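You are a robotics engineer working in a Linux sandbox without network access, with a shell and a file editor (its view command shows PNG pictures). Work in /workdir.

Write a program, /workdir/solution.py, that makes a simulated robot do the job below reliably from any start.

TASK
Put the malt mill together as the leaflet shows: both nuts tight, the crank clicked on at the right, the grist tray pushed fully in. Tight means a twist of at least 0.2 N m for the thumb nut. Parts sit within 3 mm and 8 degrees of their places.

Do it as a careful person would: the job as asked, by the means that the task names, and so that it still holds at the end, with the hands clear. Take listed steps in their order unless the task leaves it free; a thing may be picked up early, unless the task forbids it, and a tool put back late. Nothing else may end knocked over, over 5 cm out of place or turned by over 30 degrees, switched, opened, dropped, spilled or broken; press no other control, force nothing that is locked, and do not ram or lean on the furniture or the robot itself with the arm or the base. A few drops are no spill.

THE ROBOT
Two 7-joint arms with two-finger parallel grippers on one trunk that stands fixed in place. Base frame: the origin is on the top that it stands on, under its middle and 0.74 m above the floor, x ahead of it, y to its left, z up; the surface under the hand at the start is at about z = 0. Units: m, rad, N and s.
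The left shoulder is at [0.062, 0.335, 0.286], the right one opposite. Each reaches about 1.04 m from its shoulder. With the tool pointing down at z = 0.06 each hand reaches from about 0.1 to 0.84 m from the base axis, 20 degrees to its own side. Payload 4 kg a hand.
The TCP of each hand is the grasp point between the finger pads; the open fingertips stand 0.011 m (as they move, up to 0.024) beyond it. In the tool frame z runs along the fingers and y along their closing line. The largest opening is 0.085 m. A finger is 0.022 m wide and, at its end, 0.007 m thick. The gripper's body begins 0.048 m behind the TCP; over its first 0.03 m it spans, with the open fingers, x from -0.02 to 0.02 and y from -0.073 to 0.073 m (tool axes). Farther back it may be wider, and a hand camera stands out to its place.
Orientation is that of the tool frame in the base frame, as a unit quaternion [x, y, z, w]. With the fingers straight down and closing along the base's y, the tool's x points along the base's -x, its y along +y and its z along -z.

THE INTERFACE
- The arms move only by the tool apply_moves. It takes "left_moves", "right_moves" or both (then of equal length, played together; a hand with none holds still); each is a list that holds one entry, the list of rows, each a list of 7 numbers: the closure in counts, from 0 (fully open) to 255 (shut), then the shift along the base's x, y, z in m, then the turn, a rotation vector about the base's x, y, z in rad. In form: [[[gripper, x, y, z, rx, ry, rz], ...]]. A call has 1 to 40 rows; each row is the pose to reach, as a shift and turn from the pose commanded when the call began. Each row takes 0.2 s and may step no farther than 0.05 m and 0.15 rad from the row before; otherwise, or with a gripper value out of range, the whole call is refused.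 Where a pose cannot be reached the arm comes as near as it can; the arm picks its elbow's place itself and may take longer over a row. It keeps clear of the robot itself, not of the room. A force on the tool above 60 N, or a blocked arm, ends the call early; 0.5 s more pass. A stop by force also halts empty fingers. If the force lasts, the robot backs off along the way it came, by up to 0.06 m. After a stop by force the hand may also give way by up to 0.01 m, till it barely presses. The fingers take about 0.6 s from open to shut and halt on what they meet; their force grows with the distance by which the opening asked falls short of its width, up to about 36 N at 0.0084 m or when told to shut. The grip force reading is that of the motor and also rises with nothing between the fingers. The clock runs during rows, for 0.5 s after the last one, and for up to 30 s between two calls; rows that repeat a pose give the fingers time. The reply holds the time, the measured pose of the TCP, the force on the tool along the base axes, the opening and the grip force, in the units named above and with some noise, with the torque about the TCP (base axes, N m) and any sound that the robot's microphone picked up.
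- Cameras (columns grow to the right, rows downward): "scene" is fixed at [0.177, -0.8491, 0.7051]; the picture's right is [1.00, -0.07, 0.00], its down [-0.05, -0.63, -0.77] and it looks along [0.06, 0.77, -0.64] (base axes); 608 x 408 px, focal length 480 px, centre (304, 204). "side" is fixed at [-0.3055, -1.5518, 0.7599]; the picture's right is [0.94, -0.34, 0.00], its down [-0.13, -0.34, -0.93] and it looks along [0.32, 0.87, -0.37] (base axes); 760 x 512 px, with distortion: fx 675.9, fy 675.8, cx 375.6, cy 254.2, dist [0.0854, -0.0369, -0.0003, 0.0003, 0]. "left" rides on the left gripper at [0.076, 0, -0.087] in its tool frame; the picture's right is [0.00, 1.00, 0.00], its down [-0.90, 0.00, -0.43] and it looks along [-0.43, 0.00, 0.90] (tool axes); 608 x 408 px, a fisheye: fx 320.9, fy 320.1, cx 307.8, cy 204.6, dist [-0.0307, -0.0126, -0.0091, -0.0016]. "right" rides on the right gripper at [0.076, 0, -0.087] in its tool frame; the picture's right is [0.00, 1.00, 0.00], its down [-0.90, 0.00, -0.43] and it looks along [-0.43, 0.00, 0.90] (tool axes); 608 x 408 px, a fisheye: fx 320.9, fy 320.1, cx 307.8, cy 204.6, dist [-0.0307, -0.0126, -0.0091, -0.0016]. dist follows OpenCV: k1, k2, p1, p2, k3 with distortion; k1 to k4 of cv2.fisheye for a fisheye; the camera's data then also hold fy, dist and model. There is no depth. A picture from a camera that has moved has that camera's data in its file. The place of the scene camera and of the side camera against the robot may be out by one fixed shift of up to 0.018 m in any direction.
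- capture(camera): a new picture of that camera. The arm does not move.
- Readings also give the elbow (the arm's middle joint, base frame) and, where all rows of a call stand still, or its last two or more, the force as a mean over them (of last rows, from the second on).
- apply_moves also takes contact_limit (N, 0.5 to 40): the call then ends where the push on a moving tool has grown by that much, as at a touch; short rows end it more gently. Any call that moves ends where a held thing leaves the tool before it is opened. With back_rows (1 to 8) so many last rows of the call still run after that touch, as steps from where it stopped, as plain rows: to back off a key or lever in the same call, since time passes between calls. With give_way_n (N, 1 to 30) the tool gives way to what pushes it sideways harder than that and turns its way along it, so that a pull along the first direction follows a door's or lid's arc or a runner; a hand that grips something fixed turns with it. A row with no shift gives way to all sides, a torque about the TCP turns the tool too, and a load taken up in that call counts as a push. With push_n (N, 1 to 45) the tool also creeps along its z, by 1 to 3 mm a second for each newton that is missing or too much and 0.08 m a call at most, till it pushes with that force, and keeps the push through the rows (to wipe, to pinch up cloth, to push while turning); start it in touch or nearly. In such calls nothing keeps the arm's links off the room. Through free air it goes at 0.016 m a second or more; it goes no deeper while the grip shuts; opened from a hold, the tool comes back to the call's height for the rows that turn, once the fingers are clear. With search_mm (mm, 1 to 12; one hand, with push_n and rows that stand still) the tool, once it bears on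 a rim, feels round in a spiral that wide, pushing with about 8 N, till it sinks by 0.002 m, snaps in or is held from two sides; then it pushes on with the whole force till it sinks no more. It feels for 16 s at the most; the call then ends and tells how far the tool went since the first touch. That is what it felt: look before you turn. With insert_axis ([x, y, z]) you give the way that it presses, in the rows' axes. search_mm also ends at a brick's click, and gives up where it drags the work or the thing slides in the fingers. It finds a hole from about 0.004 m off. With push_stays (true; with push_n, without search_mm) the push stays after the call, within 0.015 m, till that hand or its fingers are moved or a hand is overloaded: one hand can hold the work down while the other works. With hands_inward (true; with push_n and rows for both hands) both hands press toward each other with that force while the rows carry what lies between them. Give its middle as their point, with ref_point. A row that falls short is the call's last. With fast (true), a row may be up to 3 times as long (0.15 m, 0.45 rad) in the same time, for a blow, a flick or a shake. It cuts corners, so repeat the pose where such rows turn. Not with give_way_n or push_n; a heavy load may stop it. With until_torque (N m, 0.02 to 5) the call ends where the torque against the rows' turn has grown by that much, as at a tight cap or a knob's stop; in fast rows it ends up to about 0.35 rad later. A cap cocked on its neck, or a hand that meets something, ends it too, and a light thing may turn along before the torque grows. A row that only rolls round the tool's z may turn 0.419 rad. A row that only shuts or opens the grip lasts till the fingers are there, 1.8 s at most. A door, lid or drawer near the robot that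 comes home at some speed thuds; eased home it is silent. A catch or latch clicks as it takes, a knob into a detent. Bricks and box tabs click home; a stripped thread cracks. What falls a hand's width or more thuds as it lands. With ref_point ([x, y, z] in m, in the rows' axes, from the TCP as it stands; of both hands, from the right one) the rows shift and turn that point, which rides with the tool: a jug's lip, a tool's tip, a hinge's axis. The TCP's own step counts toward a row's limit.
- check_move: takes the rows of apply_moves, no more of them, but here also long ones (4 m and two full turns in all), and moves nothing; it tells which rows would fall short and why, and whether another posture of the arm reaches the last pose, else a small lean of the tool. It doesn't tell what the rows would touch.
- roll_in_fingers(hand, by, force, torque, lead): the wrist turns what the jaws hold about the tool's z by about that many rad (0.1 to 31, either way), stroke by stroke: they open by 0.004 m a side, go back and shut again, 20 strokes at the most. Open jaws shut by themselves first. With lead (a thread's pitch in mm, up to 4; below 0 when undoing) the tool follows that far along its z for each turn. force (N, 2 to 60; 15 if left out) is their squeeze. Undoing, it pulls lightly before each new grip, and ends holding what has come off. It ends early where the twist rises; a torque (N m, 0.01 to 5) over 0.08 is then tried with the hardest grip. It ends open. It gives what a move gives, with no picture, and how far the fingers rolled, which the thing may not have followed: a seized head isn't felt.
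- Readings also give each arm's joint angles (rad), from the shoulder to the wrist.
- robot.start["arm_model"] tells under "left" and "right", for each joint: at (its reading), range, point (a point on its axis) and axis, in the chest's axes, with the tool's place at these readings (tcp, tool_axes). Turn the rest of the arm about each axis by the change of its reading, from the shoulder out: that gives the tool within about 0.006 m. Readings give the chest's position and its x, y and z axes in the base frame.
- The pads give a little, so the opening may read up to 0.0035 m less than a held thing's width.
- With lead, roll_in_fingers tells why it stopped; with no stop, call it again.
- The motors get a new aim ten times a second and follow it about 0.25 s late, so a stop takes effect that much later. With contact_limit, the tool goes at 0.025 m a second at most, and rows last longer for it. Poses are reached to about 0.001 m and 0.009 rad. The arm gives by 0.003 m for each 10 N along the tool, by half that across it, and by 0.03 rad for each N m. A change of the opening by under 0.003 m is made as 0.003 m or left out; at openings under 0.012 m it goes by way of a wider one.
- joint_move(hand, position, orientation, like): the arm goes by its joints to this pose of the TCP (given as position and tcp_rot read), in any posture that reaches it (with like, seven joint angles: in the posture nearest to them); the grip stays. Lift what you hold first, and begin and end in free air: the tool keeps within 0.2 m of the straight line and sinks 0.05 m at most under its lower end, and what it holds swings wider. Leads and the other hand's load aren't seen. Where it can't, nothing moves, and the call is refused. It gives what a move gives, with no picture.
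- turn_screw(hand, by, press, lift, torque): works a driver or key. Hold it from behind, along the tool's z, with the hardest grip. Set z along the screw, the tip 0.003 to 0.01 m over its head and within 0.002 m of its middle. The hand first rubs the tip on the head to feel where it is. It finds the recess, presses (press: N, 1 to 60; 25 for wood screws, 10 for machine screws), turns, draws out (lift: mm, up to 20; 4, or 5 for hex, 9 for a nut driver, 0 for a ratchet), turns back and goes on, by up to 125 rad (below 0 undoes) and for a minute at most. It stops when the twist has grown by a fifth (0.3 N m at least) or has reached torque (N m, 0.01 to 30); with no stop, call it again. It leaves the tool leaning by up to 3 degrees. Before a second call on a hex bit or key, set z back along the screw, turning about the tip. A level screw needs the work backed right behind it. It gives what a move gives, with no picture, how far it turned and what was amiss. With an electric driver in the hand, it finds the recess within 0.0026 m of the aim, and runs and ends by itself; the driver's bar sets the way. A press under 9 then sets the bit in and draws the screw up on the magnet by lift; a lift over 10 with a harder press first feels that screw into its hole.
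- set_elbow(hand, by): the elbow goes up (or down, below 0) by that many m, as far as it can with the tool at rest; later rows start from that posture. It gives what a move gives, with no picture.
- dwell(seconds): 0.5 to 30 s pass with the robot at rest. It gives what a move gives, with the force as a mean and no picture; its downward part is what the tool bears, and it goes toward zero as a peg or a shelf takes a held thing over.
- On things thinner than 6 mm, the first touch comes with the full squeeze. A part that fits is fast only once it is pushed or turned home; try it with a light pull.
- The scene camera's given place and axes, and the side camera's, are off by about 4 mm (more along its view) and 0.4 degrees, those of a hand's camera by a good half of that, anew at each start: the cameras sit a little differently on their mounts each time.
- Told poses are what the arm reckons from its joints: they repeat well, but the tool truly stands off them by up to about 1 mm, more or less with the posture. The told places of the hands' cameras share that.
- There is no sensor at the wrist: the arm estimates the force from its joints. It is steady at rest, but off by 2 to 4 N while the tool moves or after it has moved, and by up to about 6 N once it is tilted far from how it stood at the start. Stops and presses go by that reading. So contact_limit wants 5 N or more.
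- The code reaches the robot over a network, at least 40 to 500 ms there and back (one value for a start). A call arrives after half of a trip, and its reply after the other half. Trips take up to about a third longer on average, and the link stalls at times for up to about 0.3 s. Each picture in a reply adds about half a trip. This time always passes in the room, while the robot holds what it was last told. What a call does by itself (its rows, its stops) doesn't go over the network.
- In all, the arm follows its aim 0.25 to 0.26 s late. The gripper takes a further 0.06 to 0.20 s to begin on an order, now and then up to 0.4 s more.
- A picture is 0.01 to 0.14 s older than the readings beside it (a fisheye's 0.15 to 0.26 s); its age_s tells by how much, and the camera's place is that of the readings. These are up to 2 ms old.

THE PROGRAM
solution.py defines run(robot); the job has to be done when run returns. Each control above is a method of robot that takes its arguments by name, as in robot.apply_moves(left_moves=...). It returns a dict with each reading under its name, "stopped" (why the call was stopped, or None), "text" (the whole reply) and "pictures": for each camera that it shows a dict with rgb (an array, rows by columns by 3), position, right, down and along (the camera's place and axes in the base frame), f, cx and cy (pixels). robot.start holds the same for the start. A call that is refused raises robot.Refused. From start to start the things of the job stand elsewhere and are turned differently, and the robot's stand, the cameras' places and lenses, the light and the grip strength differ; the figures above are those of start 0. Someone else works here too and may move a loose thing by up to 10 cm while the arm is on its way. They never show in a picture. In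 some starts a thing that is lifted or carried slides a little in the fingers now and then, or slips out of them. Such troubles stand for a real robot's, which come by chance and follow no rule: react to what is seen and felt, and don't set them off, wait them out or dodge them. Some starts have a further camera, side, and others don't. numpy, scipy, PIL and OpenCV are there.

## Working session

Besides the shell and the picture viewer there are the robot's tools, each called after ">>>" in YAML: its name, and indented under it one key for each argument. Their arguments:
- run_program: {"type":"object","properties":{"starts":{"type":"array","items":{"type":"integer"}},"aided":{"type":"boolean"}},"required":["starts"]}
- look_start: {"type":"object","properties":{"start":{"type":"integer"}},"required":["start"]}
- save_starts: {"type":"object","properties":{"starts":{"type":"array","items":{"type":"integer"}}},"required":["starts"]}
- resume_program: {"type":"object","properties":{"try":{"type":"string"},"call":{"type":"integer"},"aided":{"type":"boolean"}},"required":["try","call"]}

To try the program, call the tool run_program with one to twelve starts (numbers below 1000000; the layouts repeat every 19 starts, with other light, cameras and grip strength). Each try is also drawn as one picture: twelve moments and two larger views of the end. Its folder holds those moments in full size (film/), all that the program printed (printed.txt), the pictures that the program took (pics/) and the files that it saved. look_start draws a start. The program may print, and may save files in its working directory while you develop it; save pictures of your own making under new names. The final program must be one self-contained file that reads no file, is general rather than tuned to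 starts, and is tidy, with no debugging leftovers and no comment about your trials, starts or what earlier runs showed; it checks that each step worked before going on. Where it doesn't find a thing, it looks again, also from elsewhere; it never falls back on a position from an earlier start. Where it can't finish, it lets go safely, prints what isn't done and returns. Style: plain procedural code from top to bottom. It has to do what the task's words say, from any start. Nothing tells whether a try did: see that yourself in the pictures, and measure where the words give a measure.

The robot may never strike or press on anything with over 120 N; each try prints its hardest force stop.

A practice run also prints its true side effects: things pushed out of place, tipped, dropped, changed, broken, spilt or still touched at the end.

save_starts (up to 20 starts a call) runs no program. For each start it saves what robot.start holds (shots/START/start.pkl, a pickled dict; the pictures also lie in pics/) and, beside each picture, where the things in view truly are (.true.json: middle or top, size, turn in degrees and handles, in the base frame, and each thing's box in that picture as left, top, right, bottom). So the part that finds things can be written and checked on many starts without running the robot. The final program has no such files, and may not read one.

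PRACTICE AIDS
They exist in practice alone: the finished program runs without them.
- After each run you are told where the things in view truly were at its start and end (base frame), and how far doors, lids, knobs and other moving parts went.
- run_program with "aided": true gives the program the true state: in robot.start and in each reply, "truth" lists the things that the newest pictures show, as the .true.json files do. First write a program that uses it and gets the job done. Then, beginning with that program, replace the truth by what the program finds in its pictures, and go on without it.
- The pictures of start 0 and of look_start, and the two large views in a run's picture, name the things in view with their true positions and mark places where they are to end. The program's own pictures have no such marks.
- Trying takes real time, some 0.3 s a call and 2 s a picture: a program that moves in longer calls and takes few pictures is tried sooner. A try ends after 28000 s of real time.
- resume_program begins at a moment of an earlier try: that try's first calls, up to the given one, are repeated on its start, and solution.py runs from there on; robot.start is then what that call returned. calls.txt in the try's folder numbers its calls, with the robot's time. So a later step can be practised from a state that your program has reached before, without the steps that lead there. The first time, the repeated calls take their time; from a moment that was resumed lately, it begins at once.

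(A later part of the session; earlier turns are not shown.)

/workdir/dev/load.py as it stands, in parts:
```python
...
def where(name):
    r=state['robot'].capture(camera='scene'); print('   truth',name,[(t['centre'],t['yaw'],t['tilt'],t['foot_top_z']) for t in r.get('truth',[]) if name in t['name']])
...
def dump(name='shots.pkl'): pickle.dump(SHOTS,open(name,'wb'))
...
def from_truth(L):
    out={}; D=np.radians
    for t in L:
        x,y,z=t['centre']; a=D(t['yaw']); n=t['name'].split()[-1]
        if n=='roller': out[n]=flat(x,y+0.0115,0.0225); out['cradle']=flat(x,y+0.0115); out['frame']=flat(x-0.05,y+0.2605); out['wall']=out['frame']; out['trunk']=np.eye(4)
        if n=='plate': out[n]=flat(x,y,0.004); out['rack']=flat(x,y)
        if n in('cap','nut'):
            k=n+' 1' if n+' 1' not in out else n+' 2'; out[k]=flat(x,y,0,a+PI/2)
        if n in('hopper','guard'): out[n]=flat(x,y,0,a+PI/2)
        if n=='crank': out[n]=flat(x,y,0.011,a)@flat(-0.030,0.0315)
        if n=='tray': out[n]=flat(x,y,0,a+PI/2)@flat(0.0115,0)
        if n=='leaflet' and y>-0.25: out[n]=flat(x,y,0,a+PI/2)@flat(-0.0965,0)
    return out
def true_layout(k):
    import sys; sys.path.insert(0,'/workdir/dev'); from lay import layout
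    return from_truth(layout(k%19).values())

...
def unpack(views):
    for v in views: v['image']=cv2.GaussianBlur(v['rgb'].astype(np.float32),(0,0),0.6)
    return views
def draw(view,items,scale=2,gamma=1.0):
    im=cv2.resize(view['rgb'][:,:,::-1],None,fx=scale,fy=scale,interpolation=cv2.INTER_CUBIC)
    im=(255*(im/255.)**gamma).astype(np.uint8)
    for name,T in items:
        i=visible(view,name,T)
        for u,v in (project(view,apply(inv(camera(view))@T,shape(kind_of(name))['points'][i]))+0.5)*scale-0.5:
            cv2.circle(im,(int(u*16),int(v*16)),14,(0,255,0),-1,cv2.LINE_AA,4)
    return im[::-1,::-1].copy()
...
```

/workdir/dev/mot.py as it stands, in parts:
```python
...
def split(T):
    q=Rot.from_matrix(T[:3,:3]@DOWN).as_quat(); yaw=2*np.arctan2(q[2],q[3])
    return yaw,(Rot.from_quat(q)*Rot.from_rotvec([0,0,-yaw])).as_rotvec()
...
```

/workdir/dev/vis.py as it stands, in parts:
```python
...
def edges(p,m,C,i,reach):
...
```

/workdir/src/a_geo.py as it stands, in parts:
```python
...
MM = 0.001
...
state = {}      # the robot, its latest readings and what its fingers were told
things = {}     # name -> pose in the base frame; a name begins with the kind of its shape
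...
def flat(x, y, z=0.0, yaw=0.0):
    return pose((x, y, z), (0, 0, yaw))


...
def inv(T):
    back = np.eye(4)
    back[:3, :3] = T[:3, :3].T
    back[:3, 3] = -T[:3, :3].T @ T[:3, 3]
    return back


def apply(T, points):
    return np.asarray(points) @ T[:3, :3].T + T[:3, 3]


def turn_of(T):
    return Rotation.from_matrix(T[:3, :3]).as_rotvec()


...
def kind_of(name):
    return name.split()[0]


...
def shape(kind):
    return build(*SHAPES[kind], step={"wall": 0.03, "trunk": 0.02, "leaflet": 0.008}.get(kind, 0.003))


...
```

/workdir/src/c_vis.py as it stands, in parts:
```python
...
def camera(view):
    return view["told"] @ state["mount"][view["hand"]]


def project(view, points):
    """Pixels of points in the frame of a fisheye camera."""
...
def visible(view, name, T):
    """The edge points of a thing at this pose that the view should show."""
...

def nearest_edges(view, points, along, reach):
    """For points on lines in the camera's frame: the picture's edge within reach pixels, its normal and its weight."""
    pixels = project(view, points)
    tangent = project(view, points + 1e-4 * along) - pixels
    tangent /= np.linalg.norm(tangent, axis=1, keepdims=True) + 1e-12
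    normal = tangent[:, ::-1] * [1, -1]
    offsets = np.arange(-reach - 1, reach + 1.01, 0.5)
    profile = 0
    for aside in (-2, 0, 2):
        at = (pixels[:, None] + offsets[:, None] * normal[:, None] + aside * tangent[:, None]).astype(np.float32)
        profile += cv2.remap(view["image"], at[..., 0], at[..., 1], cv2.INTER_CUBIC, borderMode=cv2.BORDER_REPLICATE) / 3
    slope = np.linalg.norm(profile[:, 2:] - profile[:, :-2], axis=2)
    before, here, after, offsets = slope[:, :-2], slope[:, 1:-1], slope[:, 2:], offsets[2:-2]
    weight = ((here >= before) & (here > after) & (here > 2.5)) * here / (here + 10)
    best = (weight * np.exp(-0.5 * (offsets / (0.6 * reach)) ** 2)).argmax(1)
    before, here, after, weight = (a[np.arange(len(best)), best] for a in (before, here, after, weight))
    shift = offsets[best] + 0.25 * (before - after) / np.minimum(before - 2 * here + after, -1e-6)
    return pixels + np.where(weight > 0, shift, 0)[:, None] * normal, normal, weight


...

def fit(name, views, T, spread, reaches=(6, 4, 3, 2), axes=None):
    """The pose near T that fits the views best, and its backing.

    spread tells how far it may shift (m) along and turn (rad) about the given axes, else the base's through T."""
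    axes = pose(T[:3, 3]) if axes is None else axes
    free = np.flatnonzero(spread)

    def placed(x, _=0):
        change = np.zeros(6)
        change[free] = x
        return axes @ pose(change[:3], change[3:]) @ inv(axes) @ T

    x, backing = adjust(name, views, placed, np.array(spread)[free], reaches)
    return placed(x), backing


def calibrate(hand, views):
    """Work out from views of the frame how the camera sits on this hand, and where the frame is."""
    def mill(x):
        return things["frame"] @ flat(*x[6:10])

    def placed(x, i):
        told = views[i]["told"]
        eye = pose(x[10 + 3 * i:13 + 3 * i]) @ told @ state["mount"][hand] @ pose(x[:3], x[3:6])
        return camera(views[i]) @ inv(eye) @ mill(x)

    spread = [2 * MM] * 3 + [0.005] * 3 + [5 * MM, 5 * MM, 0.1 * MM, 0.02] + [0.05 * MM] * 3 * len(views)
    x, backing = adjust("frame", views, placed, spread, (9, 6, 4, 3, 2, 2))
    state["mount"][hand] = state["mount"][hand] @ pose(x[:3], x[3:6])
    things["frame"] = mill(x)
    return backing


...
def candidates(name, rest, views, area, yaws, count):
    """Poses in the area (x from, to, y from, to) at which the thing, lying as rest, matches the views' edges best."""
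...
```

View /workdir/pics/m1.png

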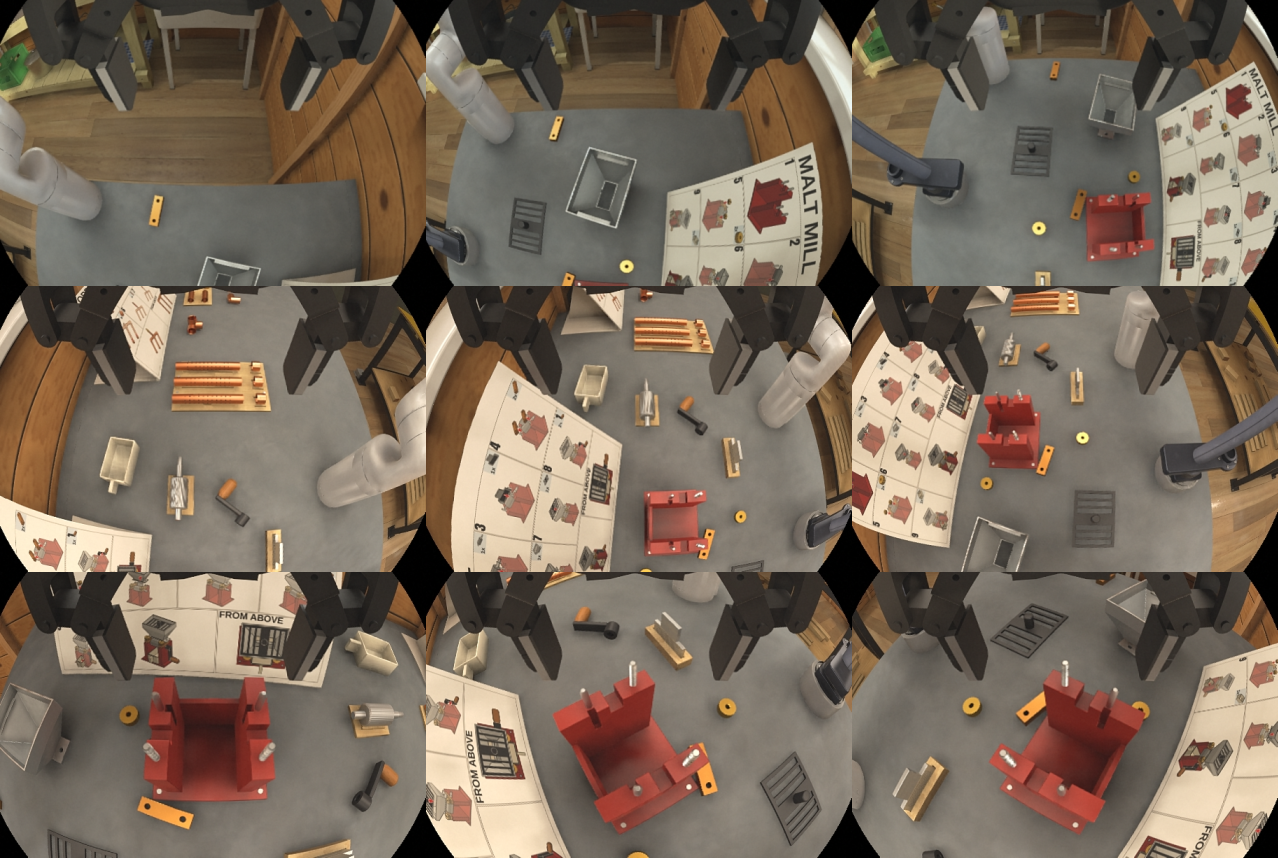

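>>> run_program:
  starts: [19,20,21,22,23,24,25,26,27]
  aided: true

```text
start 19: the program ran to its end; ended at 75 s after 33 calls; force stops 0; side effects: none; picture: runs/014_start19/film.png
truly, at the start (base frame, m): fluted roller middle [0.446, -0.291, 0.023], turned 180.0 degrees; crush plate middle [0.265, -0.16, 0.032], turned -90.0 degrees; bearing cap middle [0.197, -0.031, 0.006], turned -168.0 degrees; bearing cap middle [0.251, 0.018, 0.006], turned 22.0 degrees; hopper middle [0.47, 0.31, 0.042], turned 47.0 degrees; finger guard middle [0.159, 0.21, 0.014], turned -167.0 degrees; grist tray middle [0.298, -0.414, 0.02], turned -94.0 degrees; thumb nut middle [0.271, 0.09, 0.007], turned 48.0 degrees; thumb nut middle [0.381, 0.106, 0.007], turned 142.0 degrees; crank middle [0.431, -0.155, 0.011], turned 18.0 degrees; leaflet middle [0.593, 0.008, 0.133], turned -89.0 degrees; drilled pipe middle [0.392, -0.494, 0.017], turned -90.0 degrees; stop end middle [0.27, -0.495, 0.019], turned -90.0 degrees; drilled pipe middle [0.392, -0.544, 0.017], turned -90.0 degrees; stop end middle [0.27, -0.545, 0.019], turned -90.0 degrees
truly, at the end (base frame, m): fluted roller middle [0.446, -0.291, 0.023], turned 180.0 degrees; crush plate middle [0.265, -0.16, 0.032], turned -90.0 degrees; bearing cap middle [0.197, -0.031, 0.006], turned -168.0 degrees; bearing cap middle [0.251, 0.018, 0.006], turned 22.0 degrees; hopper middle [0.47, 0.31, 0.042], turned 47.0 degrees; finger guard middle [0.159, 0.21, 0.014], turned -167.0 degrees; grist tray middle [0.298, -0.414, 0.02], turned -94.0 degrees; thumb nut middle [0.271, 0.09, 0.007], turned 48.0 degrees; thumb nut middle [0.381, 0.106, 0.007], turned 142.0 degrees; crank middle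 [0.431, -0.155, 0.011], turned 18.0 degrees; stop end middle [0.27, -0.595, 0.019], turned -90.0 degrees; stop end middle [0.27, -0.545, 0.019], turned -90.0 degrees; stop end middle [0.27, -0.495, 0.019], turned -90.0 degrees; drilled pipe middle [0.392, -0.594, 0.017], turned -90.0 degrees; drilled pipe middle [0.392, -0.544, 0.017], turned -90.0 degrees; drilled pipe middle [0.392, -0.494, 0.017], turned -90.0 degrees
real 50.88521671295166

start 20: the program ran to its end; ended at 74 s after 33 calls; force stops 0; side effects: none; picture: runs/014_start20/film.png
truly, at the start (base frame, m): fluted roller middle [0.446, -0.191, 0.023], turned 180.0 degrees; crush plate middle [0.265, -0.06, 0.032], turned -90.0 degrees; bearing cap middle [0.196, -0.03, 0.006], turned 91.0 degrees; bearing cap middle [0.374, 0.226, 0.006], turned -82.0 degrees; hopper middle [0.357, 0.406, 0.042], turned -50.0 degrees; finger guard middle [0.083, 0.179, 0.014], turned 36.0 degrees; grist tray middle [0.375, -0.203, 0.02], turned 5.0 degrees; thumb nut middle [0.311, 0.236, 0.007], turned 88.0 degrees; thumb nut middle [0.266, 0.05, 0.007], turned 137.0 degrees; crank middle [0.243, -0.161, 0.011], turned 9.0 degrees; leaflet middle [0.602, 0.117, 0.133], turned -96.0 degrees; drilled pipe middle [0.392, -0.394, 0.017], turned -90.0 degrees
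truly, at the end (base frame, m): fluted roller middle [0.446, -0.191, 0.023], turned 180.0 degrees; crush plate middle [0.265, -0.06, 0.032], turned -90.0 degrees; bearing cap middle [0.196, -0.03, 0.006], turned 91.0 degrees; bearing cap middle [0.374, 0.226, 0.006], turned -82.0 degrees; hopper middle [0.357, 0.406, 0.042], turned -50.0 degrees; finger guard middle [0.083, 0.179, 0.014], turned 36.0 degrees; grist tray middle [0.375, -0.203, 0.02], turned 5.0 degrees; thumb nut middle [0.311, 0.236, 0.007], turned 88.0 degrees; thumb nut middle [0.266, 0.05, 0.007], turned 137.0 degrees; crank middle [0.243, -0.161, 0.011], turned 9.0 degrees; stop end middle [0.27, -0.495, 0.019], turned -90.0 degrees; stop end middle [0.27, -0.445, 0.019], turned -90.0 degrees; drilled pipe middle [0.392, -0.494, 0.017], turned -90.0 degrees; four-way tee middle [0.431, -0.67, 0.022], turned -90.0 degrees; stop end middle [0.27, -0.395, 0.019], turned -90.0 degrees; drilled pipe middle [0.392, -0.444, 0.017], turned -90.0 degrees
real 44.77291917800903

start 21: the program ran to its end; ended at 72 s after 33 calls; force stops 0; side effects: none; picture: runs/014_start21/film.png
truly, at the start (base frame, m): fluted roller middle [0.446, -0.241, 0.023], turned 180.0 degrees; crush plate middle [0.265, -0.11, 0.032], turned -90.0 degrees; bearing cap middle [0.201, 0.318, 0.006], turned -90.0 degrees; bearing cap middle [0.246, -0.013, 0.006], turned 35.0 degrees; hopper middle [0.558, 0.267, 0.042], turned -107.0 degrees; finger guard middle [0.401, 0.287, 0.014], turned -4.0 degrees; grist tray middle [0.275, -0.331, 0.02], turned -65.0 degrees; thumb nut middle [0.31, 0.153, 0.007], turned 130.0 degrees; thumb nut middle [0.455, 0.136, 0.007], turned -57.0 degrees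; crank middle [0.36, -0.166, 0.011], turned -15.0 degrees; leaflet middle [0.626, -0.049, 0.133], turned -93.0 degrees
truly, at the end (base frame, m): fluted roller middle [0.446, -0.241, 0.023], turned 180.0 degrees; crush plate middle [0.265, -0.11, 0.032], turned -90.0 degrees; bearing cap middle [0.201, 0.318, 0.006], turned -90.0 degrees; bearing cap middle [0.246, -0.013, 0.006], turned 35.0 degrees; hopper middle [0.558, 0.267, 0.042], turned -107.0 degrees; finger guard middle [0.401, 0.287, 0.014], turned -4.0 degrees; grist tray middle [0.275, -0.331, 0.02], turned -65.0 degrees; thumb nut middle [0.31, 0.153, 0.007], turned 130.0 degrees; thumb nut middle [0.455, 0.136, 0.007], turned -57.0 degrees; crank middle [0.36, -0.166, 0.011], turned -15.0 degrees; stop end middle [0.27, -0.545, 0.019], turned -90.0 degrees; stop end middle [0.27, -0.495, 0.019], turned -90.0 degrees; drilled pipe middle [0.392, -0.544, 0.017], turned -90.0 degrees; stop end middle [0.27, -0.445, 0.019], turned -90.0 degrees; drilled pipe middle [0.392, -0.494, 0.017], turned -90.0 degrees; drilled pipe middle [0.392, -0.444, 0.017], turned -90.0 degrees
real 49.78936505317688

start 22: the program ran to its end; ended at 73 s after 33 calls; force stops 0; side effects: none; picture: runs/014_start22/film.png
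truly, at the start (base frame, m): fluted roller middle [0.446, -0.191, 0.023], turned 180.0 degrees; crush plate middle [0.265, -0.06, 0.032], turned -90.0 degrees; bearing cap middle [0.238, 0.262, 0.006], turned 134.0 degrees; bearing cap middle [0.37, 0.183, 0.006], turned -63.0 degrees; hopper middle [0.154, 0.153, 0.042], turned 96.0 degrees; finger guard middle [0.343, 0.421, 0.014], turned -50.0 degrees; grist tray middle [0.359, -0.278, 0.02], turned 9.0 degrees; thumb nut middle [0.454, 0.288, 0.007], turned 103.0 degrees; thumb nut middle [0.395, 0.26, 0.007], turned 33.0 degrees; crank middle [0.183, -0.058, 0.011], turned -34.0 degrees; leaflet middle [0.601, 0.015, 0.133], turned -91.0 degrees
truly, at the end (base frame, m): fluted roller middle [0.446, -0.191, 0.023], turned 180.0 degrees; crush plate middle [0.265, -0.06, 0.032], turned -90.0 degrees; bearing cap middle [0.238, 0.262, 0.006], turned 134.0 degrees; bearing cap middle [0.37, 0.183, 0.006], turned -63.0 degrees; hopper middle [0.154, 0.153, 0.042], turned 96.0 degrees; finger guard middle [0.343, 0.421, 0.014], turned -50.0 degrees; grist tray middle [0.359, -0.278, 0.02], turned 9.0 degrees; thumb nut middle [0.454, 0.288, 0.007], turned 103.0 degrees; thumb nut middle [0.395, 0.26, 0.007], turned 33.0 degrees; crank middle [0.183, -0.058, 0.011], turned -34.0 degrees; stop end middle [0.27, -0.495, 0.019], turned -90.0 degrees; stop end middle [0.27, -0.445, 0.019], turned -90.0 degrees; drilled pipe middle [0.392, -0.494, 0.017], turned -90.0 degrees; four-way tee middle [0.431, -0.67, 0.022], turned -90.0 degrees; stop end middle [0.27, -0.395, 0.019], turned -90.0 degrees; drilled pipe middle [0.392, -0.444, 0.017], turned -90.0 degrees
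real 47.64534854888916

start 23: the program ran to its end; ended at 82 s after 33 calls; force stops 0; side effects: none; picture: runs/014_start23/film.png
truly, at the start (base frame, m): fluted roller middle [0.446, -0.191, 0.023], turned 180.0 degrees; crush plate middle [0.265, -0.06, 0.032], turned -90.0 degrees; bearing cap middle [0.558, 0.366, 0.006], turned -8.0 degrees; bearing cap middle [0.36, -0.038, 0.006], turned 75.0 degrees; hopper middle [0.309, 0.163, 0.042], turned -170.0 degrees; finger guard middle [0.186, 0.432, 0.014], turned -76.0 degrees; grist tray middle [0.119, -0.121, 0.02], turned -175.0 degrees; thumb nut middle [0.215, 0.259, 0.007], turned -90.0 degrees; thumb nut middle [0.157, 0.159, 0.007], turned -87.0 degrees; crank middle [0.34, -0.164, 0.011], turned -22.0 degrees; leaflet middle [0.628, -0.009, 0.133], turned -88.0 degrees
truly, at the end (base frame, m): fluted roller middle [0.446, -0.191, 0.023], turned 180.0 degrees; crush plate middle [0.265, -0.06, 0.032], turned -90.0 degrees; bearing cap middle [0.558, 0.366, 0.006], turned -8.0 degrees; bearing cap middle [0.36, -0.038, 0.006], turned 75.0 degrees; hopper middle [0.309, 0.163, 0.042], turned -170.0 degrees; finger guard middle [0.186, 0.432, 0.014], turned -76.0 degrees; grist tray middle [0.119, -0.121, 0.02], turned -175.0 degrees; thumb nut middle [0.215, 0.259, 0.007], turned -90.0 degrees; thumb nut middle [0.157, 0.159, 0.007], turned -87.0 degrees; crank middle [0.34, -0.164, 0.011], turned -22.0 degrees; stop end middle [0.27, -0.495, 0.019], turned -90.0 degrees; stop end middle [0.27, -0.445, 0.019], turned -90.0 degrees; drilled pipe middle [0.392, -0.494, 0.017], turned -90.0 degrees; four-way tee middle [0.431, -0.67, 0.022], turned -90.0 degrees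; stop end middle [0.27, -0.395, 0.019], turned -90.0 degrees; drilled pipe middle [0.392, -0.444, 0.017], turned -90.0 degrees
real 47.24854850769043

start 24: the program ran to its end; ended at 94 s after 33 calls; force stops 0; side effects: none; picture: runs/014_start24/film.png
truly, at the start (base frame, m): fluted roller middle [0.446, -0.191, 0.023], turned 180.0 degrees; crush plate middle [0.265, -0.06, 0.032], turned -90.0 degrees; bearing cap middle [0.252, 0.063, 0.006], turned -64.0 degrees; bearing cap middle [0.309, 0.143, 0.006], turned 145.0 degrees; hopper middle [0.424, 0.394, 0.042], turned 118.0 degrees; finger guard middle [0.189, 0.316, 0.014], turned -46.0 degrees; grist tray middle [0.251, -0.206, 0.02], turned 106.0 degrees; thumb nut middle [0.303, 0.245, 0.007], turned 168.0 degrees; thumb nut middle [0.454, 0.174, 0.007], turned 70.0 degrees; crank middle [0.396, -0.046, 0.011], turned 8.0 degrees; leaflet middle [0.614, 0.127, 0.133], turned -90.0 degrees
truly, at the end (base frame, m): fluted roller middle [0.446, -0.191, 0.023], turned 180.0 degrees; crush plate middle [0.265, -0.06, 0.032], turned -90.0 degrees; bearing cap middle [0.252, 0.063, 0.006], turned -64.0 degrees; bearing cap middle [0.309, 0.143, 0.006], turned 145.0 degrees; hopper middle [0.424, 0.394, 0.042], turned 118.0 degrees; finger guard middle [0.189, 0.316, 0.014], turned -46.0 degrees; grist tray middle [0.251, -0.206, 0.02], turned 106.0 degrees; thumb nut middle [0.303, 0.245, 0.007], turned 168.0 degrees; thumb nut middle [0.454, 0.174, 0.007], turned 70.0 degrees; crank middle [0.396, -0.046, 0.011], turned 8.0 degrees; stop end middle [0.27, -0.495, 0.019], turned -90.0 degrees; stop end middle [0.27, -0.445, 0.019], turned -90.0 degrees; drilled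 pipe middle [0.392, -0.494, 0.017], turned -90.0 degrees; four-way tee middle [0.431, -0.67, 0.022], turned -90.0 degrees; stop end middle [0.27, -0.395, 0.019], turned -90.0 degrees; drilled pipe middle [0.392, -0.444, 0.017], turned -90.0 degrees
real 56.77635383605957

start 25: the program ran to its end; ended at 83 s after 33 calls; force stops 0; side effects: none; picture: runs/014_start25/film.png
truly, at the start (base frame, m): fluted roller middle [0.446, -0.241, 0.023], turned 180.0 degrees; crush plate middle [0.265, -0.11, 0.032], turned -90.0 degrees; bearing cap middle [0.391, -0.129, 0.006], turned -101.0 degrees; bearing cap middle [0.147, 0.088, 0.006], turned 159.0 degrees; hopper middle [0.41, 0.218, 0.042], turned -73.0 degrees; finger guard middle [0.408, 0.375, 0.014], turned -79.0 degrees; grist tray middle [0.359, -0.335, 0.02], turned -15.0 degrees; thumb nut middle [0.311, 0.152, 0.007], turned -134.0 degrees; thumb nut middle [0.302, 0.07, 0.007], turned 68.0 degrees; crank middle [0.241, -0.231, 0.011], turned 1.0 degrees; leaflet middle [0.626, -0.03, 0.133], turned -93.0 degrees; drilled pipe middle [0.392, -0.444, 0.017], turned -90.0 degrees; stop end middle [0.27, -0.445, 0.019], turned -90.0 degrees; drilled pipe middle [0.392, -0.494, 0.017], turned -90.0 degrees
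truly, at the end (base frame, m): fluted roller middle [0.446, -0.241, 0.023], turned 180.0 degrees; crush plate middle [0.265, -0.11, 0.032], turned -90.0 degrees; bearing cap middle [0.391, -0.129, 0.006], turned -101.0 degrees; bearing cap middle [0.147, 0.088, 0.006], turned 159.0 degrees; hopper middle [0.41, 0.218, 0.042], turned -73.0 degrees; finger guard middle [0.408, 0.375, 0.014], turned -79.0 degrees; grist tray middle [0.359, -0.335, 0.02], turned -15.0 degrees; thumb nut middle [0.311, 0.152, 0.007], turned -134.0 degrees; thumb nut middle [0.302, 0.07, 0.007], turned 68.0 degrees; crank middle [0.241, -0.231, 0.011], turned 1.0 degrees; stop end middle [0.27, -0.545, 0.019], turned -90.0 degrees; stop end middle [0.27, -0.495, 0.019], turned -90.0 degrees; drilled pipe middle [0.392, -0.544, 0.017], turned -90.0 degrees; stop end middle [0.27, -0.445, 0.019], turned -90.0 degrees; drilled pipe middle [0.392, -0.494, 0.017], turned -90.0 degrees; drilled pipe middle [0.392, -0.444, 0.017], turned -90.0 degrees
real 46.5407280921936

start 26: the program ran to its end; ended at 72 s after 33 calls; force stops 0; side effects: none; picture: runs/014_start26/film.png
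truly, at the start (base frame, m): fluted roller middle [0.396, -0.241, 0.023], turned 180.0 degrees; crush plate middle [0.215, -0.11, 0.032], turned -90.0 degrees; bearing cap middle [0.161, 0.303, 0.006], turned -96.0 degrees; bearing cap middle [0.271, 0.142, 0.006], turned -166.0 degrees; hopper middle [0.491, 0.362, 0.042], turned -39.0 degrees; finger guard middle [0.159, 0.027, 0.014], turned -111.0 degrees; grist tray middle [0.174, -0.34, 0.02], turned -175.0 degrees; thumb nut middle [0.415, 0.131, 0.007], turned 142.0 degrees; thumb nut middle [0.339, 0.145, 0.007], turned -142.0 degrees; crank middle [0.313, -0.105, 0.011], turned 36.0 degrees; leaflet middle [0.578, 0.016, 0.133], turned -89.0 degrees
truly, at the end (base frame, m): fluted roller middle [0.396, -0.241, 0.023], turned 180.0 degrees; crush plate middle [0.215, -0.11, 0.032], turned -90.0 degrees; bearing cap middle [0.161, 0.303, 0.006], turned -96.0 degrees; bearing cap middle [0.271, 0.142, 0.006], turned -166.0 degrees; hopper middle [0.491, 0.362, 0.042], turned -39.0 degrees; finger guard middle [0.159, 0.027, 0.014], turned -111.0 degrees; grist tray middle [0.174, -0.34, 0.02], turned -175.0 degrees; thumb nut middle [0.415, 0.131, 0.007], turned 142.0 degrees; thumb nut middle [0.339, 0.145, 0.007], turned -142.0 degrees; crank middle [0.313, -0.105, 0.011], turned 36.0 degrees; stop end middle [0.22, -0.545, 0.019], turned -90.0 degrees; drilled pipe middle [0.342, -0.544, 0.017], turned -90.0 degrees; stop end middle [0.22, -0.495, 0.019], turned -90.0 degrees; drilled pipe middle [0.342, -0.494, 0.017], turned -90.0 degrees; stop end middle [0.22, -0.445, 0.019], turned -90.0 degrees; four-way tee middle [0.382, -0.72, 0.022], turned -90.0 degrees
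real 46.11420941352844

start 27: the program ran to its end; ended at 84 s after 33 calls; force stops 0; side effects: none; picture: runs/014_start27/film.png
truly, at the start (base frame, m): fluted roller middle [0.346, -0.241, 0.023], turned 180.0 degrees; crush plate middle [0.165, -0.11, 0.032], turned -90.0 degrees; bearing cap middle [0.131, 0.016, 0.006], turned 71.0 degrees; bearing cap middle [0.263, -0.11, 0.006], turned 95.0 degrees; hopper middle [0.285, 0.32, 0.042], turned -179.0 degrees; finger guard middle [0.315, 0.213, 0.014], turned 175.0 degrees; grist tray middle [0.281, -0.366, 0.02], turned -92.0 degrees; thumb nut middle [0.191, 0.164, 0.007], turned 42.0 degrees; thumb nut middle [0.16, 0.078, 0.007], turned -142.0 degrees; crank middle [0.245, -0.218, 0.011], turned -21.0 degrees; leaflet middle [0.514, 0.001, 0.133], turned -91.0 degrees; drilled pipe middle [0.292, -0.444, 0.017], turned -90.0 degrees
truly, at the end (base frame, m): fluted roller middle [0.346, -0.241, 0.023], turned 180.0 degrees; crush plate middle [0.165, -0.11, 0.032], turned -90.0 degrees; bearing cap middle [0.131, 0.016, 0.006], turned 71.0 degrees; bearing cap middle [0.263, -0.11, 0.006], turned 95.0 degrees; hopper middle [0.285, 0.32, 0.042], turned -179.0 degrees; finger guard middle [0.315, 0.213, 0.014], turned 175.0 degrees; grist tray middle [0.281, -0.366, 0.02], turned -92.0 degrees; thumb nut middle [0.191, 0.164, 0.007], turned 42.0 degrees; thumb nut middle [0.16, 0.078, 0.007], turned -142.0 degrees; crank middle [0.245, -0.218, 0.011], turned -21.0 degrees; drilled pipe middle [0.292, -0.544, 0.017], turned -90.0 degrees; stop end middle [0.17, -0.545, 0.019], turned -90.0 degrees; drilled pipe middle [0.292, -0.494, 0.017], turned -90.0 degrees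; stop end middle [0.17, -0.495, 0.019], turned -90.0 degrees; four-way tee middle [0.331, -0.72, 0.022], turned -90.0 degrees; drilled pipe middle [0.292, -0.444, 0.017], turned -90.0 degrees
real 41.75712609291077
```

```bash
cd /workdir; cat > dev/t3.py <<'E'
exec(open('/workdir/dev/load.py').read())
import sys
def load(k):
    f=sorted(glob.glob(f'/workdir/runs/01[34]_start{k}/views.pkl'))[-1]
    return unpack(pickle.load(open(f,'rb')))
LY=[5*MM,5*MM,0,0,0,0.1]
def err(T,U,sym=2*PI):
    d=(T[:3,3]-U[:3,3])/MM; a=turn_of(T@inv(U))[2]; a=(a+sym/2)%sym-sym/2
    return f'({d[0]:.1f},{d[1]:.1f},{np.degrees(a):.1f})'
if __name__=='__main__':
  for k in [int(a) for a in sys.argv[1:]]:
    V=load(k); L=true_layout(k); things.clear(); things['trunk']=np.eye(4); state['mount']={h:np.eye(4) for h in SIDE}; t=time.time()
    C=candidates('frame',np.eye(4),V[:3],(0.2,0.5,-0.22,0.22),np.linspace(-0.1,0.1,3),3)
    R=[fit('frame',V[:3],T,LY) for T,s in C]
    print(k,'frame',[(err(T,L['frame']),round(s,2),round(b,2)) for (_,s),(T,b) in zip(C,R)])
    things['frame']=max(R,key=lambda r:r[1])[0]; x,y=things['frame'][:2,3]
    C=candidates('leaflet',np.eye(4),V[:3],(x+0.06,x+0.25,y-0.25,y+0.25),np.linspace(-0.2,0.2,21),3)
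    R=[fit('leaflet',V[:3],T,[0.02,0.02,0,0,0,0.05],(12,9,6,4,3)) for T,s in C]
    print('  leaflet',[(err(T0,L['leaflet']),err(T,L['leaflet']),round(s,2),round(b,2)) for (T0,s),(T,b) in zip(C,R)])
    things['leaflet']=max(R,key=lambda r:r[1])[0]
    Fs={}
    for h,W in (('left',V[1:6]),('right',V[7:12])):
        b=calibrate(h,W); Fs[h]=things['frame']; M=state['mount'][h]; print('  cal',h,round(b,2),(M[:3,3]/MM).round(2),(turn_of(M)/MM).round(1),err(things['frame'],L['frame']),round(things['frame'][2,3]/MM,2))
    print('  t',round(time.time()-t,1))
    pickle.dump((dict(things),state['mount']),open(f'/workdir/dev/cal{k}.pkl','wb'))
E
python3 dev/t3.py 10 19 20 21 22 23 24 25 26 27 2>&1 | sed 's/np.float32//g' | cut -c1-220
```

```text
10 frame [('(-0.4,-0.5,0.1)', (0.4), 0.52), ('(11.8,-0.6,0.6)', (0.24), 0.24), ('(-0.4,17.6,0.0)', (0.21), 0.19)]
  leaflet [('(1.3,25.6,0.4)', '(0.5,2.6,0.6)', (0.26), 0.36), ('(1.3,10.6,0.4)', '(0.6,-2.2,2.1)', (0.25), 0.34), ('(-1.2,-11.9,0.4)', '(-0.4,-7.7,0.5)', (0.25), 0.39)]
  cal left 0.53 [-0.36  0.   -1.53] [-4.4 -2.2  6.5] (0.3,-0.2,-0.3) -0.0
  cal right 0.56 [-0.24 -0.13  2.49] [-0.8 -0.   2.3] (0.2,1.0,-0.0) 0.0
  t 1.2
19 frame [('(5.6,-0.8,0.4)', (0.36), 0.5), ('(4.8,16.5,-0.1)', (0.23), 0.19), ('(-18.3,-1.2,-0.1)', (0.19), 0.21)]
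  leaflet [('(0.1,-7.6,2.4)', '(0.6,-4.7,2.2)', (0.3), 0.35), ('(-4.9,9.9,0.1)', '(0.8,-4.7,2.2)', (0.28), 0.35), ('(-2.4,79.9,3.6)', '(-1.5,79.3,4.1)', (0.28), 0.2)]
  cal left 0.58 [ 2.27 -1.29  5.25] [-4.2 -0.4  2.6] (1.6,1.2,-0.1) 0.01
  cal right 0.54 [ 0.25 -1.07  0.69] [-5.7  4.2 -0.9] (1.4,-0.3,0.1) 0.02
  t 1.1
20 frame [('(-1.0,-2.1,-0.0)', (0.42), 0.5), ('(12.0,-2.4,0.0)', (0.19), 0.21), ('(-175.9,-152.7,-0.9)', (0.19), 0.14)]
  leaflet [('(-11.0,92.8,-0.9)', '(-11.3,97.9,-2.3)', (0.3), 0.14), ('(-16.0,52.8,-0.9)', '(-16.7,59.7,-2.6)', (0.3), 0.14), ('(-3.5,140.3,-0.9)', '(-4.4,142.4,-2.3)', (0.3), 0.14)]
  cal left 0.54 [-1.84 -0.06 -0.61] [-3.9 -0.1  1.4] (1.0,-0.8,-0.2) -0.0
  cal right 0.55 [0.42 1.84 3.81] [-2.2 -1.  -0.1] (0.4,-0.2,-0.0) 0.0
  t 1.0
21 frame [('(5.4,-2.1,-0.1)', (0.38), 0.54), ('(4.9,15.2,0.3)', (0.22), 0.25), ('(5.0,-19.8,0.0)', (0.19), 0.25)]
  leaflet [('(6.8,11.3,0.7)', '(7.1,-0.3,1.0)', (0.25), 0.43), ('(6.8,-3.7,0.7)', '(7.1,-1.1,1.3)', (0.25), 0.42), ('(6.8,31.3,0.7)', '(8.4,32.6,0.6)', (0.24), 0.26)]
  cal left 0.39 [ 0.74 -1.72  0.13] [-4.4  2.6 -5.8] (4.1,-1.0,0.1) 0.0
  cal right 0.53 [-0.6   0.39  1.69] [ 0.7  0.4 -2.9] (-0.1,-0.1,0.0) 0.01
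  t 1.0
22 frame [('(-1.2,-2.1,-0.1)', (0.39), 0.4), ('(-13.4,-2.1,-4.9)', (0.19), 0.14), ('(-29.5,-2.6,0.2)', (0.19), 0.16)]
  leaflet [('(-2.2,-1.8,-0.1)', '(-2.3,-1.0,0.2)', (0.26), 0.5), ('(-12.2,-24.3,4.4)', '(-18.3,-20.4,5.0)', (0.25), 0.17), ('(-2.2,18.2,1.0)', '(-2.3,-1.0,0.2)', (0.25), 0.5)]
  cal left 0.53 [-0.9   2.54 -3.96] [-1.3 -2.6  1.7] (0.9,-0.5,-0.0) -0.01
  cal right 0.54 [-0.7   1.47  0.15] [0.9 4.6 6. ] (-1.0,0.7,-0.2) -0.01
  t 1.0
23 frame [('(2.4,2.4,0.3)', (0.39), 0.47), ('(2.6,20.4,-0.2)', (0.18), 0.21), ('(14.4,2.4,0.6)', (0.18), 0.19)]
  leaflet [('(1.9,-3.2,2.6)', '(2.8,0.0,2.4)', (0.26), 0.3), ('(4.4,19.3,1.4)', '(5.0,2.6,1.8)', (0.25), 0.3), ('(1.9,36.8,1.4)', '(4.1,40.6,0.6)', (0.25), 0.16)]
  cal left 0.52 [-0.98 -1.64  1.75] [0.5 3.9 0.8] (1.4,1.0,0.1) 0.01
  cal right 0.52 [ 0.12 -1.29  1.62] [-4.8  0.9 -5.1] (1.5,-0.5,-0.1) 0.01
  t 1.0
24 frame [('(0.3,-0.1,-0.5)', (0.39), 0.49), ('(-1.5,-80.5,-2.4)', (0.19), 0.27), ('(14.7,-0.3,-0.5)', (0.18), 0.23)]
  leaflet [('(-11.2,16.4,1.1)', '(2.2,8.2,0.1)', (0.3), 0.32), ('(1.3,1.4,0.0)', '(2.6,-2.1,0.3)', (0.3), 0.4), ('(-6.2,-48.6,3.4)', '(-0.5,-44.4,2.1)', (0.3), 0.21)]
  cal left 0.56 [-0.91 -2.06  2.86] [-3.3  0.9 -6.3] (1.0,0.6,0.0) 0.01
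  cal right 0.57 [ 0.29 -1.11 -2.69] [-3.8  0.7 -2.6] (1.6,1.2,-0.1) 0.01
  t 1.0
25 frame [('(2.0,2.8,-0.3)', (0.38), 0.43), ('(2.0,20.0,-0.4)', (0.25), 0.22), ('(1.8,-14.2,-0.2)', (0.18), 0.22)]
  leaflet [('(0.9,-0.2,-0.4)', '(1.5,2.4,0.5)', (0.25), 0.4), ('(0.9,-15.2,-0.4)', '(1.0,-9.6,0.3)', (0.24), 0.41), ('(3.4,22.3,0.7)', '(1.5,2.5,0.5)', (0.24), 0.39)]
  cal left 0.56 [ 0.33 -2.31 -5.69] [-2.3  4.8 -3.6] (1.2,0.4,0.0) -0.01
  cal right 0.59 [ 2.99  2.21 -2.7 ] [-2.4 -2.5  3.4] (1.7,0.5,-0.1) -0.02
  t 1.0
26 frame [('(2.5,-0.5,0.2)', (0.38), 0.58), ('(2.9,17.0,-0.1)', (0.24), 0.28), ('(14.3,-0.6,0.1)', (0.18), 0.25)]
  leaflet [('(4.5,-2.8,0.1)', '(3.7,-1.6,0.2)', (0.3), 0.43), ('(4.5,-27.8,0.1)', '(4.4,-32.1,0.4)', (0.3), 0.3), ('(2.0,32.2,0.1)', '(2.9,35.1,0.3)', (0.29), 0.22)]
  cal left 0.59 [-1.23 -0.9   0.01] [-3.   4.2  5.1] (1.4,-0.5,-0.1) 0.0
  cal right 0.51 [-1.88 -1.85  1.59] [-7.2 -0.4  1.6] (1.0,0.6,-0.0) 0.01
  t 1.0
27 frame [('(1.3,0.6,0.2)', (0.37), 0.47), ('(2.0,27.5,-1.0)', (0.23), 0.14), ('(1.4,-17.5,0.4)', (0.22), 0.23)]
  leaflet [('(-5.2,27.4,4.4)', '(-5.1,27.7,3.8)', (0.32), 0.1), ('(-2.7,-10.1,4.4)', '(-5.6,-6.9,3.6)', (0.32), 0.26), ('(-2.7,4.9,3.3)', '(-1.1,-3.7,3.4)', (0.31), 0.23)]
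  cal left 0.54 [-0.87 -1.78  3.73] [-0.1  1.4  1.5] (1.5,0.1,0.0) 0.01
  cal right 0.52 [ 1.01 -2.5   3.86] [-0.8  3.5  2.9] (0.6,1.0,-0.1) 0.02
  t 1.0
```

```bash
cd /workdir; python3 - <<'E'
s=open('/workdir/src/c_vis.py').read()
a=s.index('def nearest_edges'); b=s.index('def fit(')
s=s[:a]+'''def nearest_edges(view, points, along, reach, slack):
    """For points on lines in the camera's frame: the picture's edge within reach pixels, its normal and its weight.

    With slack, all points together are first slid by up to that many pixels to where they meet the most edges."""
    pixels = project(view, points)
    tangent = project(view, points + 1e-4 * along) - pixels
    tangent /= np.linalg.norm(tangent, axis=1, keepdims=True) + 1e-12
    normal = tangent[:, ::-1] * [1, -1]
    offsets = np.arange(-reach - slack - 1, reach + slack + 1.01, 0.5)
    profile = 0
    for aside in (-2, 0, 2):
        at = (pixels[:, None] + offsets[:, None] * normal[:, None] + aside * tangent[:, None]).astype(np.float32)
        profile += cv2.remap(view["image"], at[..., 0], at[..., 1], cv2.INTER_CUBIC, borderMode=cv2.BORDER_REPLICATE) / 3
    slope = np.linalg.norm(profile[:, 2:] - profile[:, :-2], axis=2)
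    before, here, after, offsets = slope[:, :-2], slope[:, 1:-1], slope[:, 2:], offsets[2:-2]
    weight = ((here >= before) & (here > after) & (here > 2.5)) * here / (here + 10)
    each, middle = np.arange(len(points)), np.zeros(len(points))
    if slack:
        slides = np.array([d for d in product(range(-slack, slack + 1), repeat=2) if np.hypot(*d) <= slack])
        smeared = cv2.GaussianBlur(weight ** 2, (13, 1), 2.0)
        met = smeared[each, (2 * (slides @ normal.T - offsets[0])).round().astype(int)].sum(1)
        middle = normal @ slides[(met * (1 - 0.2 * (slides ** 2).sum(1) / slack ** 2)).argmax()]
    off = offsets - middle[:, None]
    weight *= abs(off) <= reach
    best = (weight * np.exp(-0.5 * (off / (0.6 * reach)) ** 2)).argmax(1)
    before, here, after, weight = (a[each, best] for a in (before, here, after, weight))
    shift = offsets[best] + 0.25 * (before - after) / np.minimum(before - 2 * here + after, -1e-6)
    return pixels + np.where(weight > 0, shift, 0)[:, None] * normal, normal, weight


def adjust(name, views, placed, spread, slack):
    """Tune unknowns, each about spread from 0, till the thing's edges lie on those of the views.

    placed(x, i) gives its pose for view i. Returns x and how well the edges are backed by the pictures (0 to 1)."""
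    body, spread = shape(kind_of(name)), np.array(spread)
    x = np.zeros(len(spread))
    for count, reach in enumerate((6, 5, 4, 3, 2)):
        if count in (0, 2):
            seen = [visible(view, name, placed(x, i)) for i, view in enumerate(views)]
        if sum(map(len, seen)) < 12:
            return x, 0.0
        misses, slopes, weights = [], [], []
        for i, (view, index) in enumerate(zip(views, seen)):
            if len(index):
                to_camera = [inv(camera(view)) @ placed(x + dx, i) for dx in np.eye(len(x) + 1, len(x), -1) * 1e-5]
                points = np.array([apply(T, body["points"][index]) for T in to_camera])
                found, normal, weight = nearest_edges(view, points[0], body["along"][index] @ to_camera[0][:3, :3].T,
                                                      reach, 0 if count else slack)
                miss = ((project(view, points) - found) * normal).sum(-1)
                misses.append(miss[0])
                slopes.append((miss[1:] - miss[0]).T / 1e-5)
                weights.append(weight)
        miss, slope, weight = map(np.concatenate, (misses, slopes, weights))
        trust = weight
        for _ in range(6):
            step = -np.linalg.solve(slope.T @ (slope * trust[:, None]) + np.diag(spread ** -2),
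                                    slope.T @ (trust * miss) + x / spread ** 2)
            trust = weight / (1 + ((miss + slope @ step) / (0.25 * reach)) ** 2)
        x = x + step
    return x, float(np.mean(weight * np.exp(-0.5 * ((miss + slope @ step) / 0.7) ** 2)))


'''+s[b:]
s=s.replace('def fit(name, views, T, spread, reaches=(6, 4, 3, 2), axes=None):','def fit(name, views, T, spread, slack=0, axes=None):').replace('np.array(spread)[free], reaches)','np.array(spread)[free], slack)').replace('spread, (9, 6, 4, 3, 2, 2))','spread, 28)')
s=s.replace('spread = [2 * MM] * 3 + [0.005] * 3','spread = [3 * MM] * 3 + [0.005] * 3')
open('/workdir/src/c_vis.py','w').write(s)
s=open('/workdir/dev/load.py').read()
s=s.replace("flat(x-0.05,y+0.2605)","flat(x-0.049,y+0.2605)")
open('/workdir/dev/load.py','w').write(s)
E
cat > dev/t4.py <<'E'
exec(open('/workdir/dev/t3.py').read().split('if __name__')[0])
k=22; V=load(k); th,state['mount']=pickle.load(open(f'/workdir/dev/cal{k}.pkl','rb')); things.update(th); things['wall']=things['frame']
ims=[draw(V[i],[(n,things[n]) for n in('leaflet','wall','trunk')],scale=1.1) for i in (1,2,7,8)]
cv2.imwrite('/workdir/pics/m1.png',np.vstack([np.hstack(ims[i:i+2]) for i in (0,2)]))
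E
sed -i 's/"wall": 0.03,/"wall": 0.012,/' src/a_geo.py; python3 dev/t4.py
```

```text
(no output)
```

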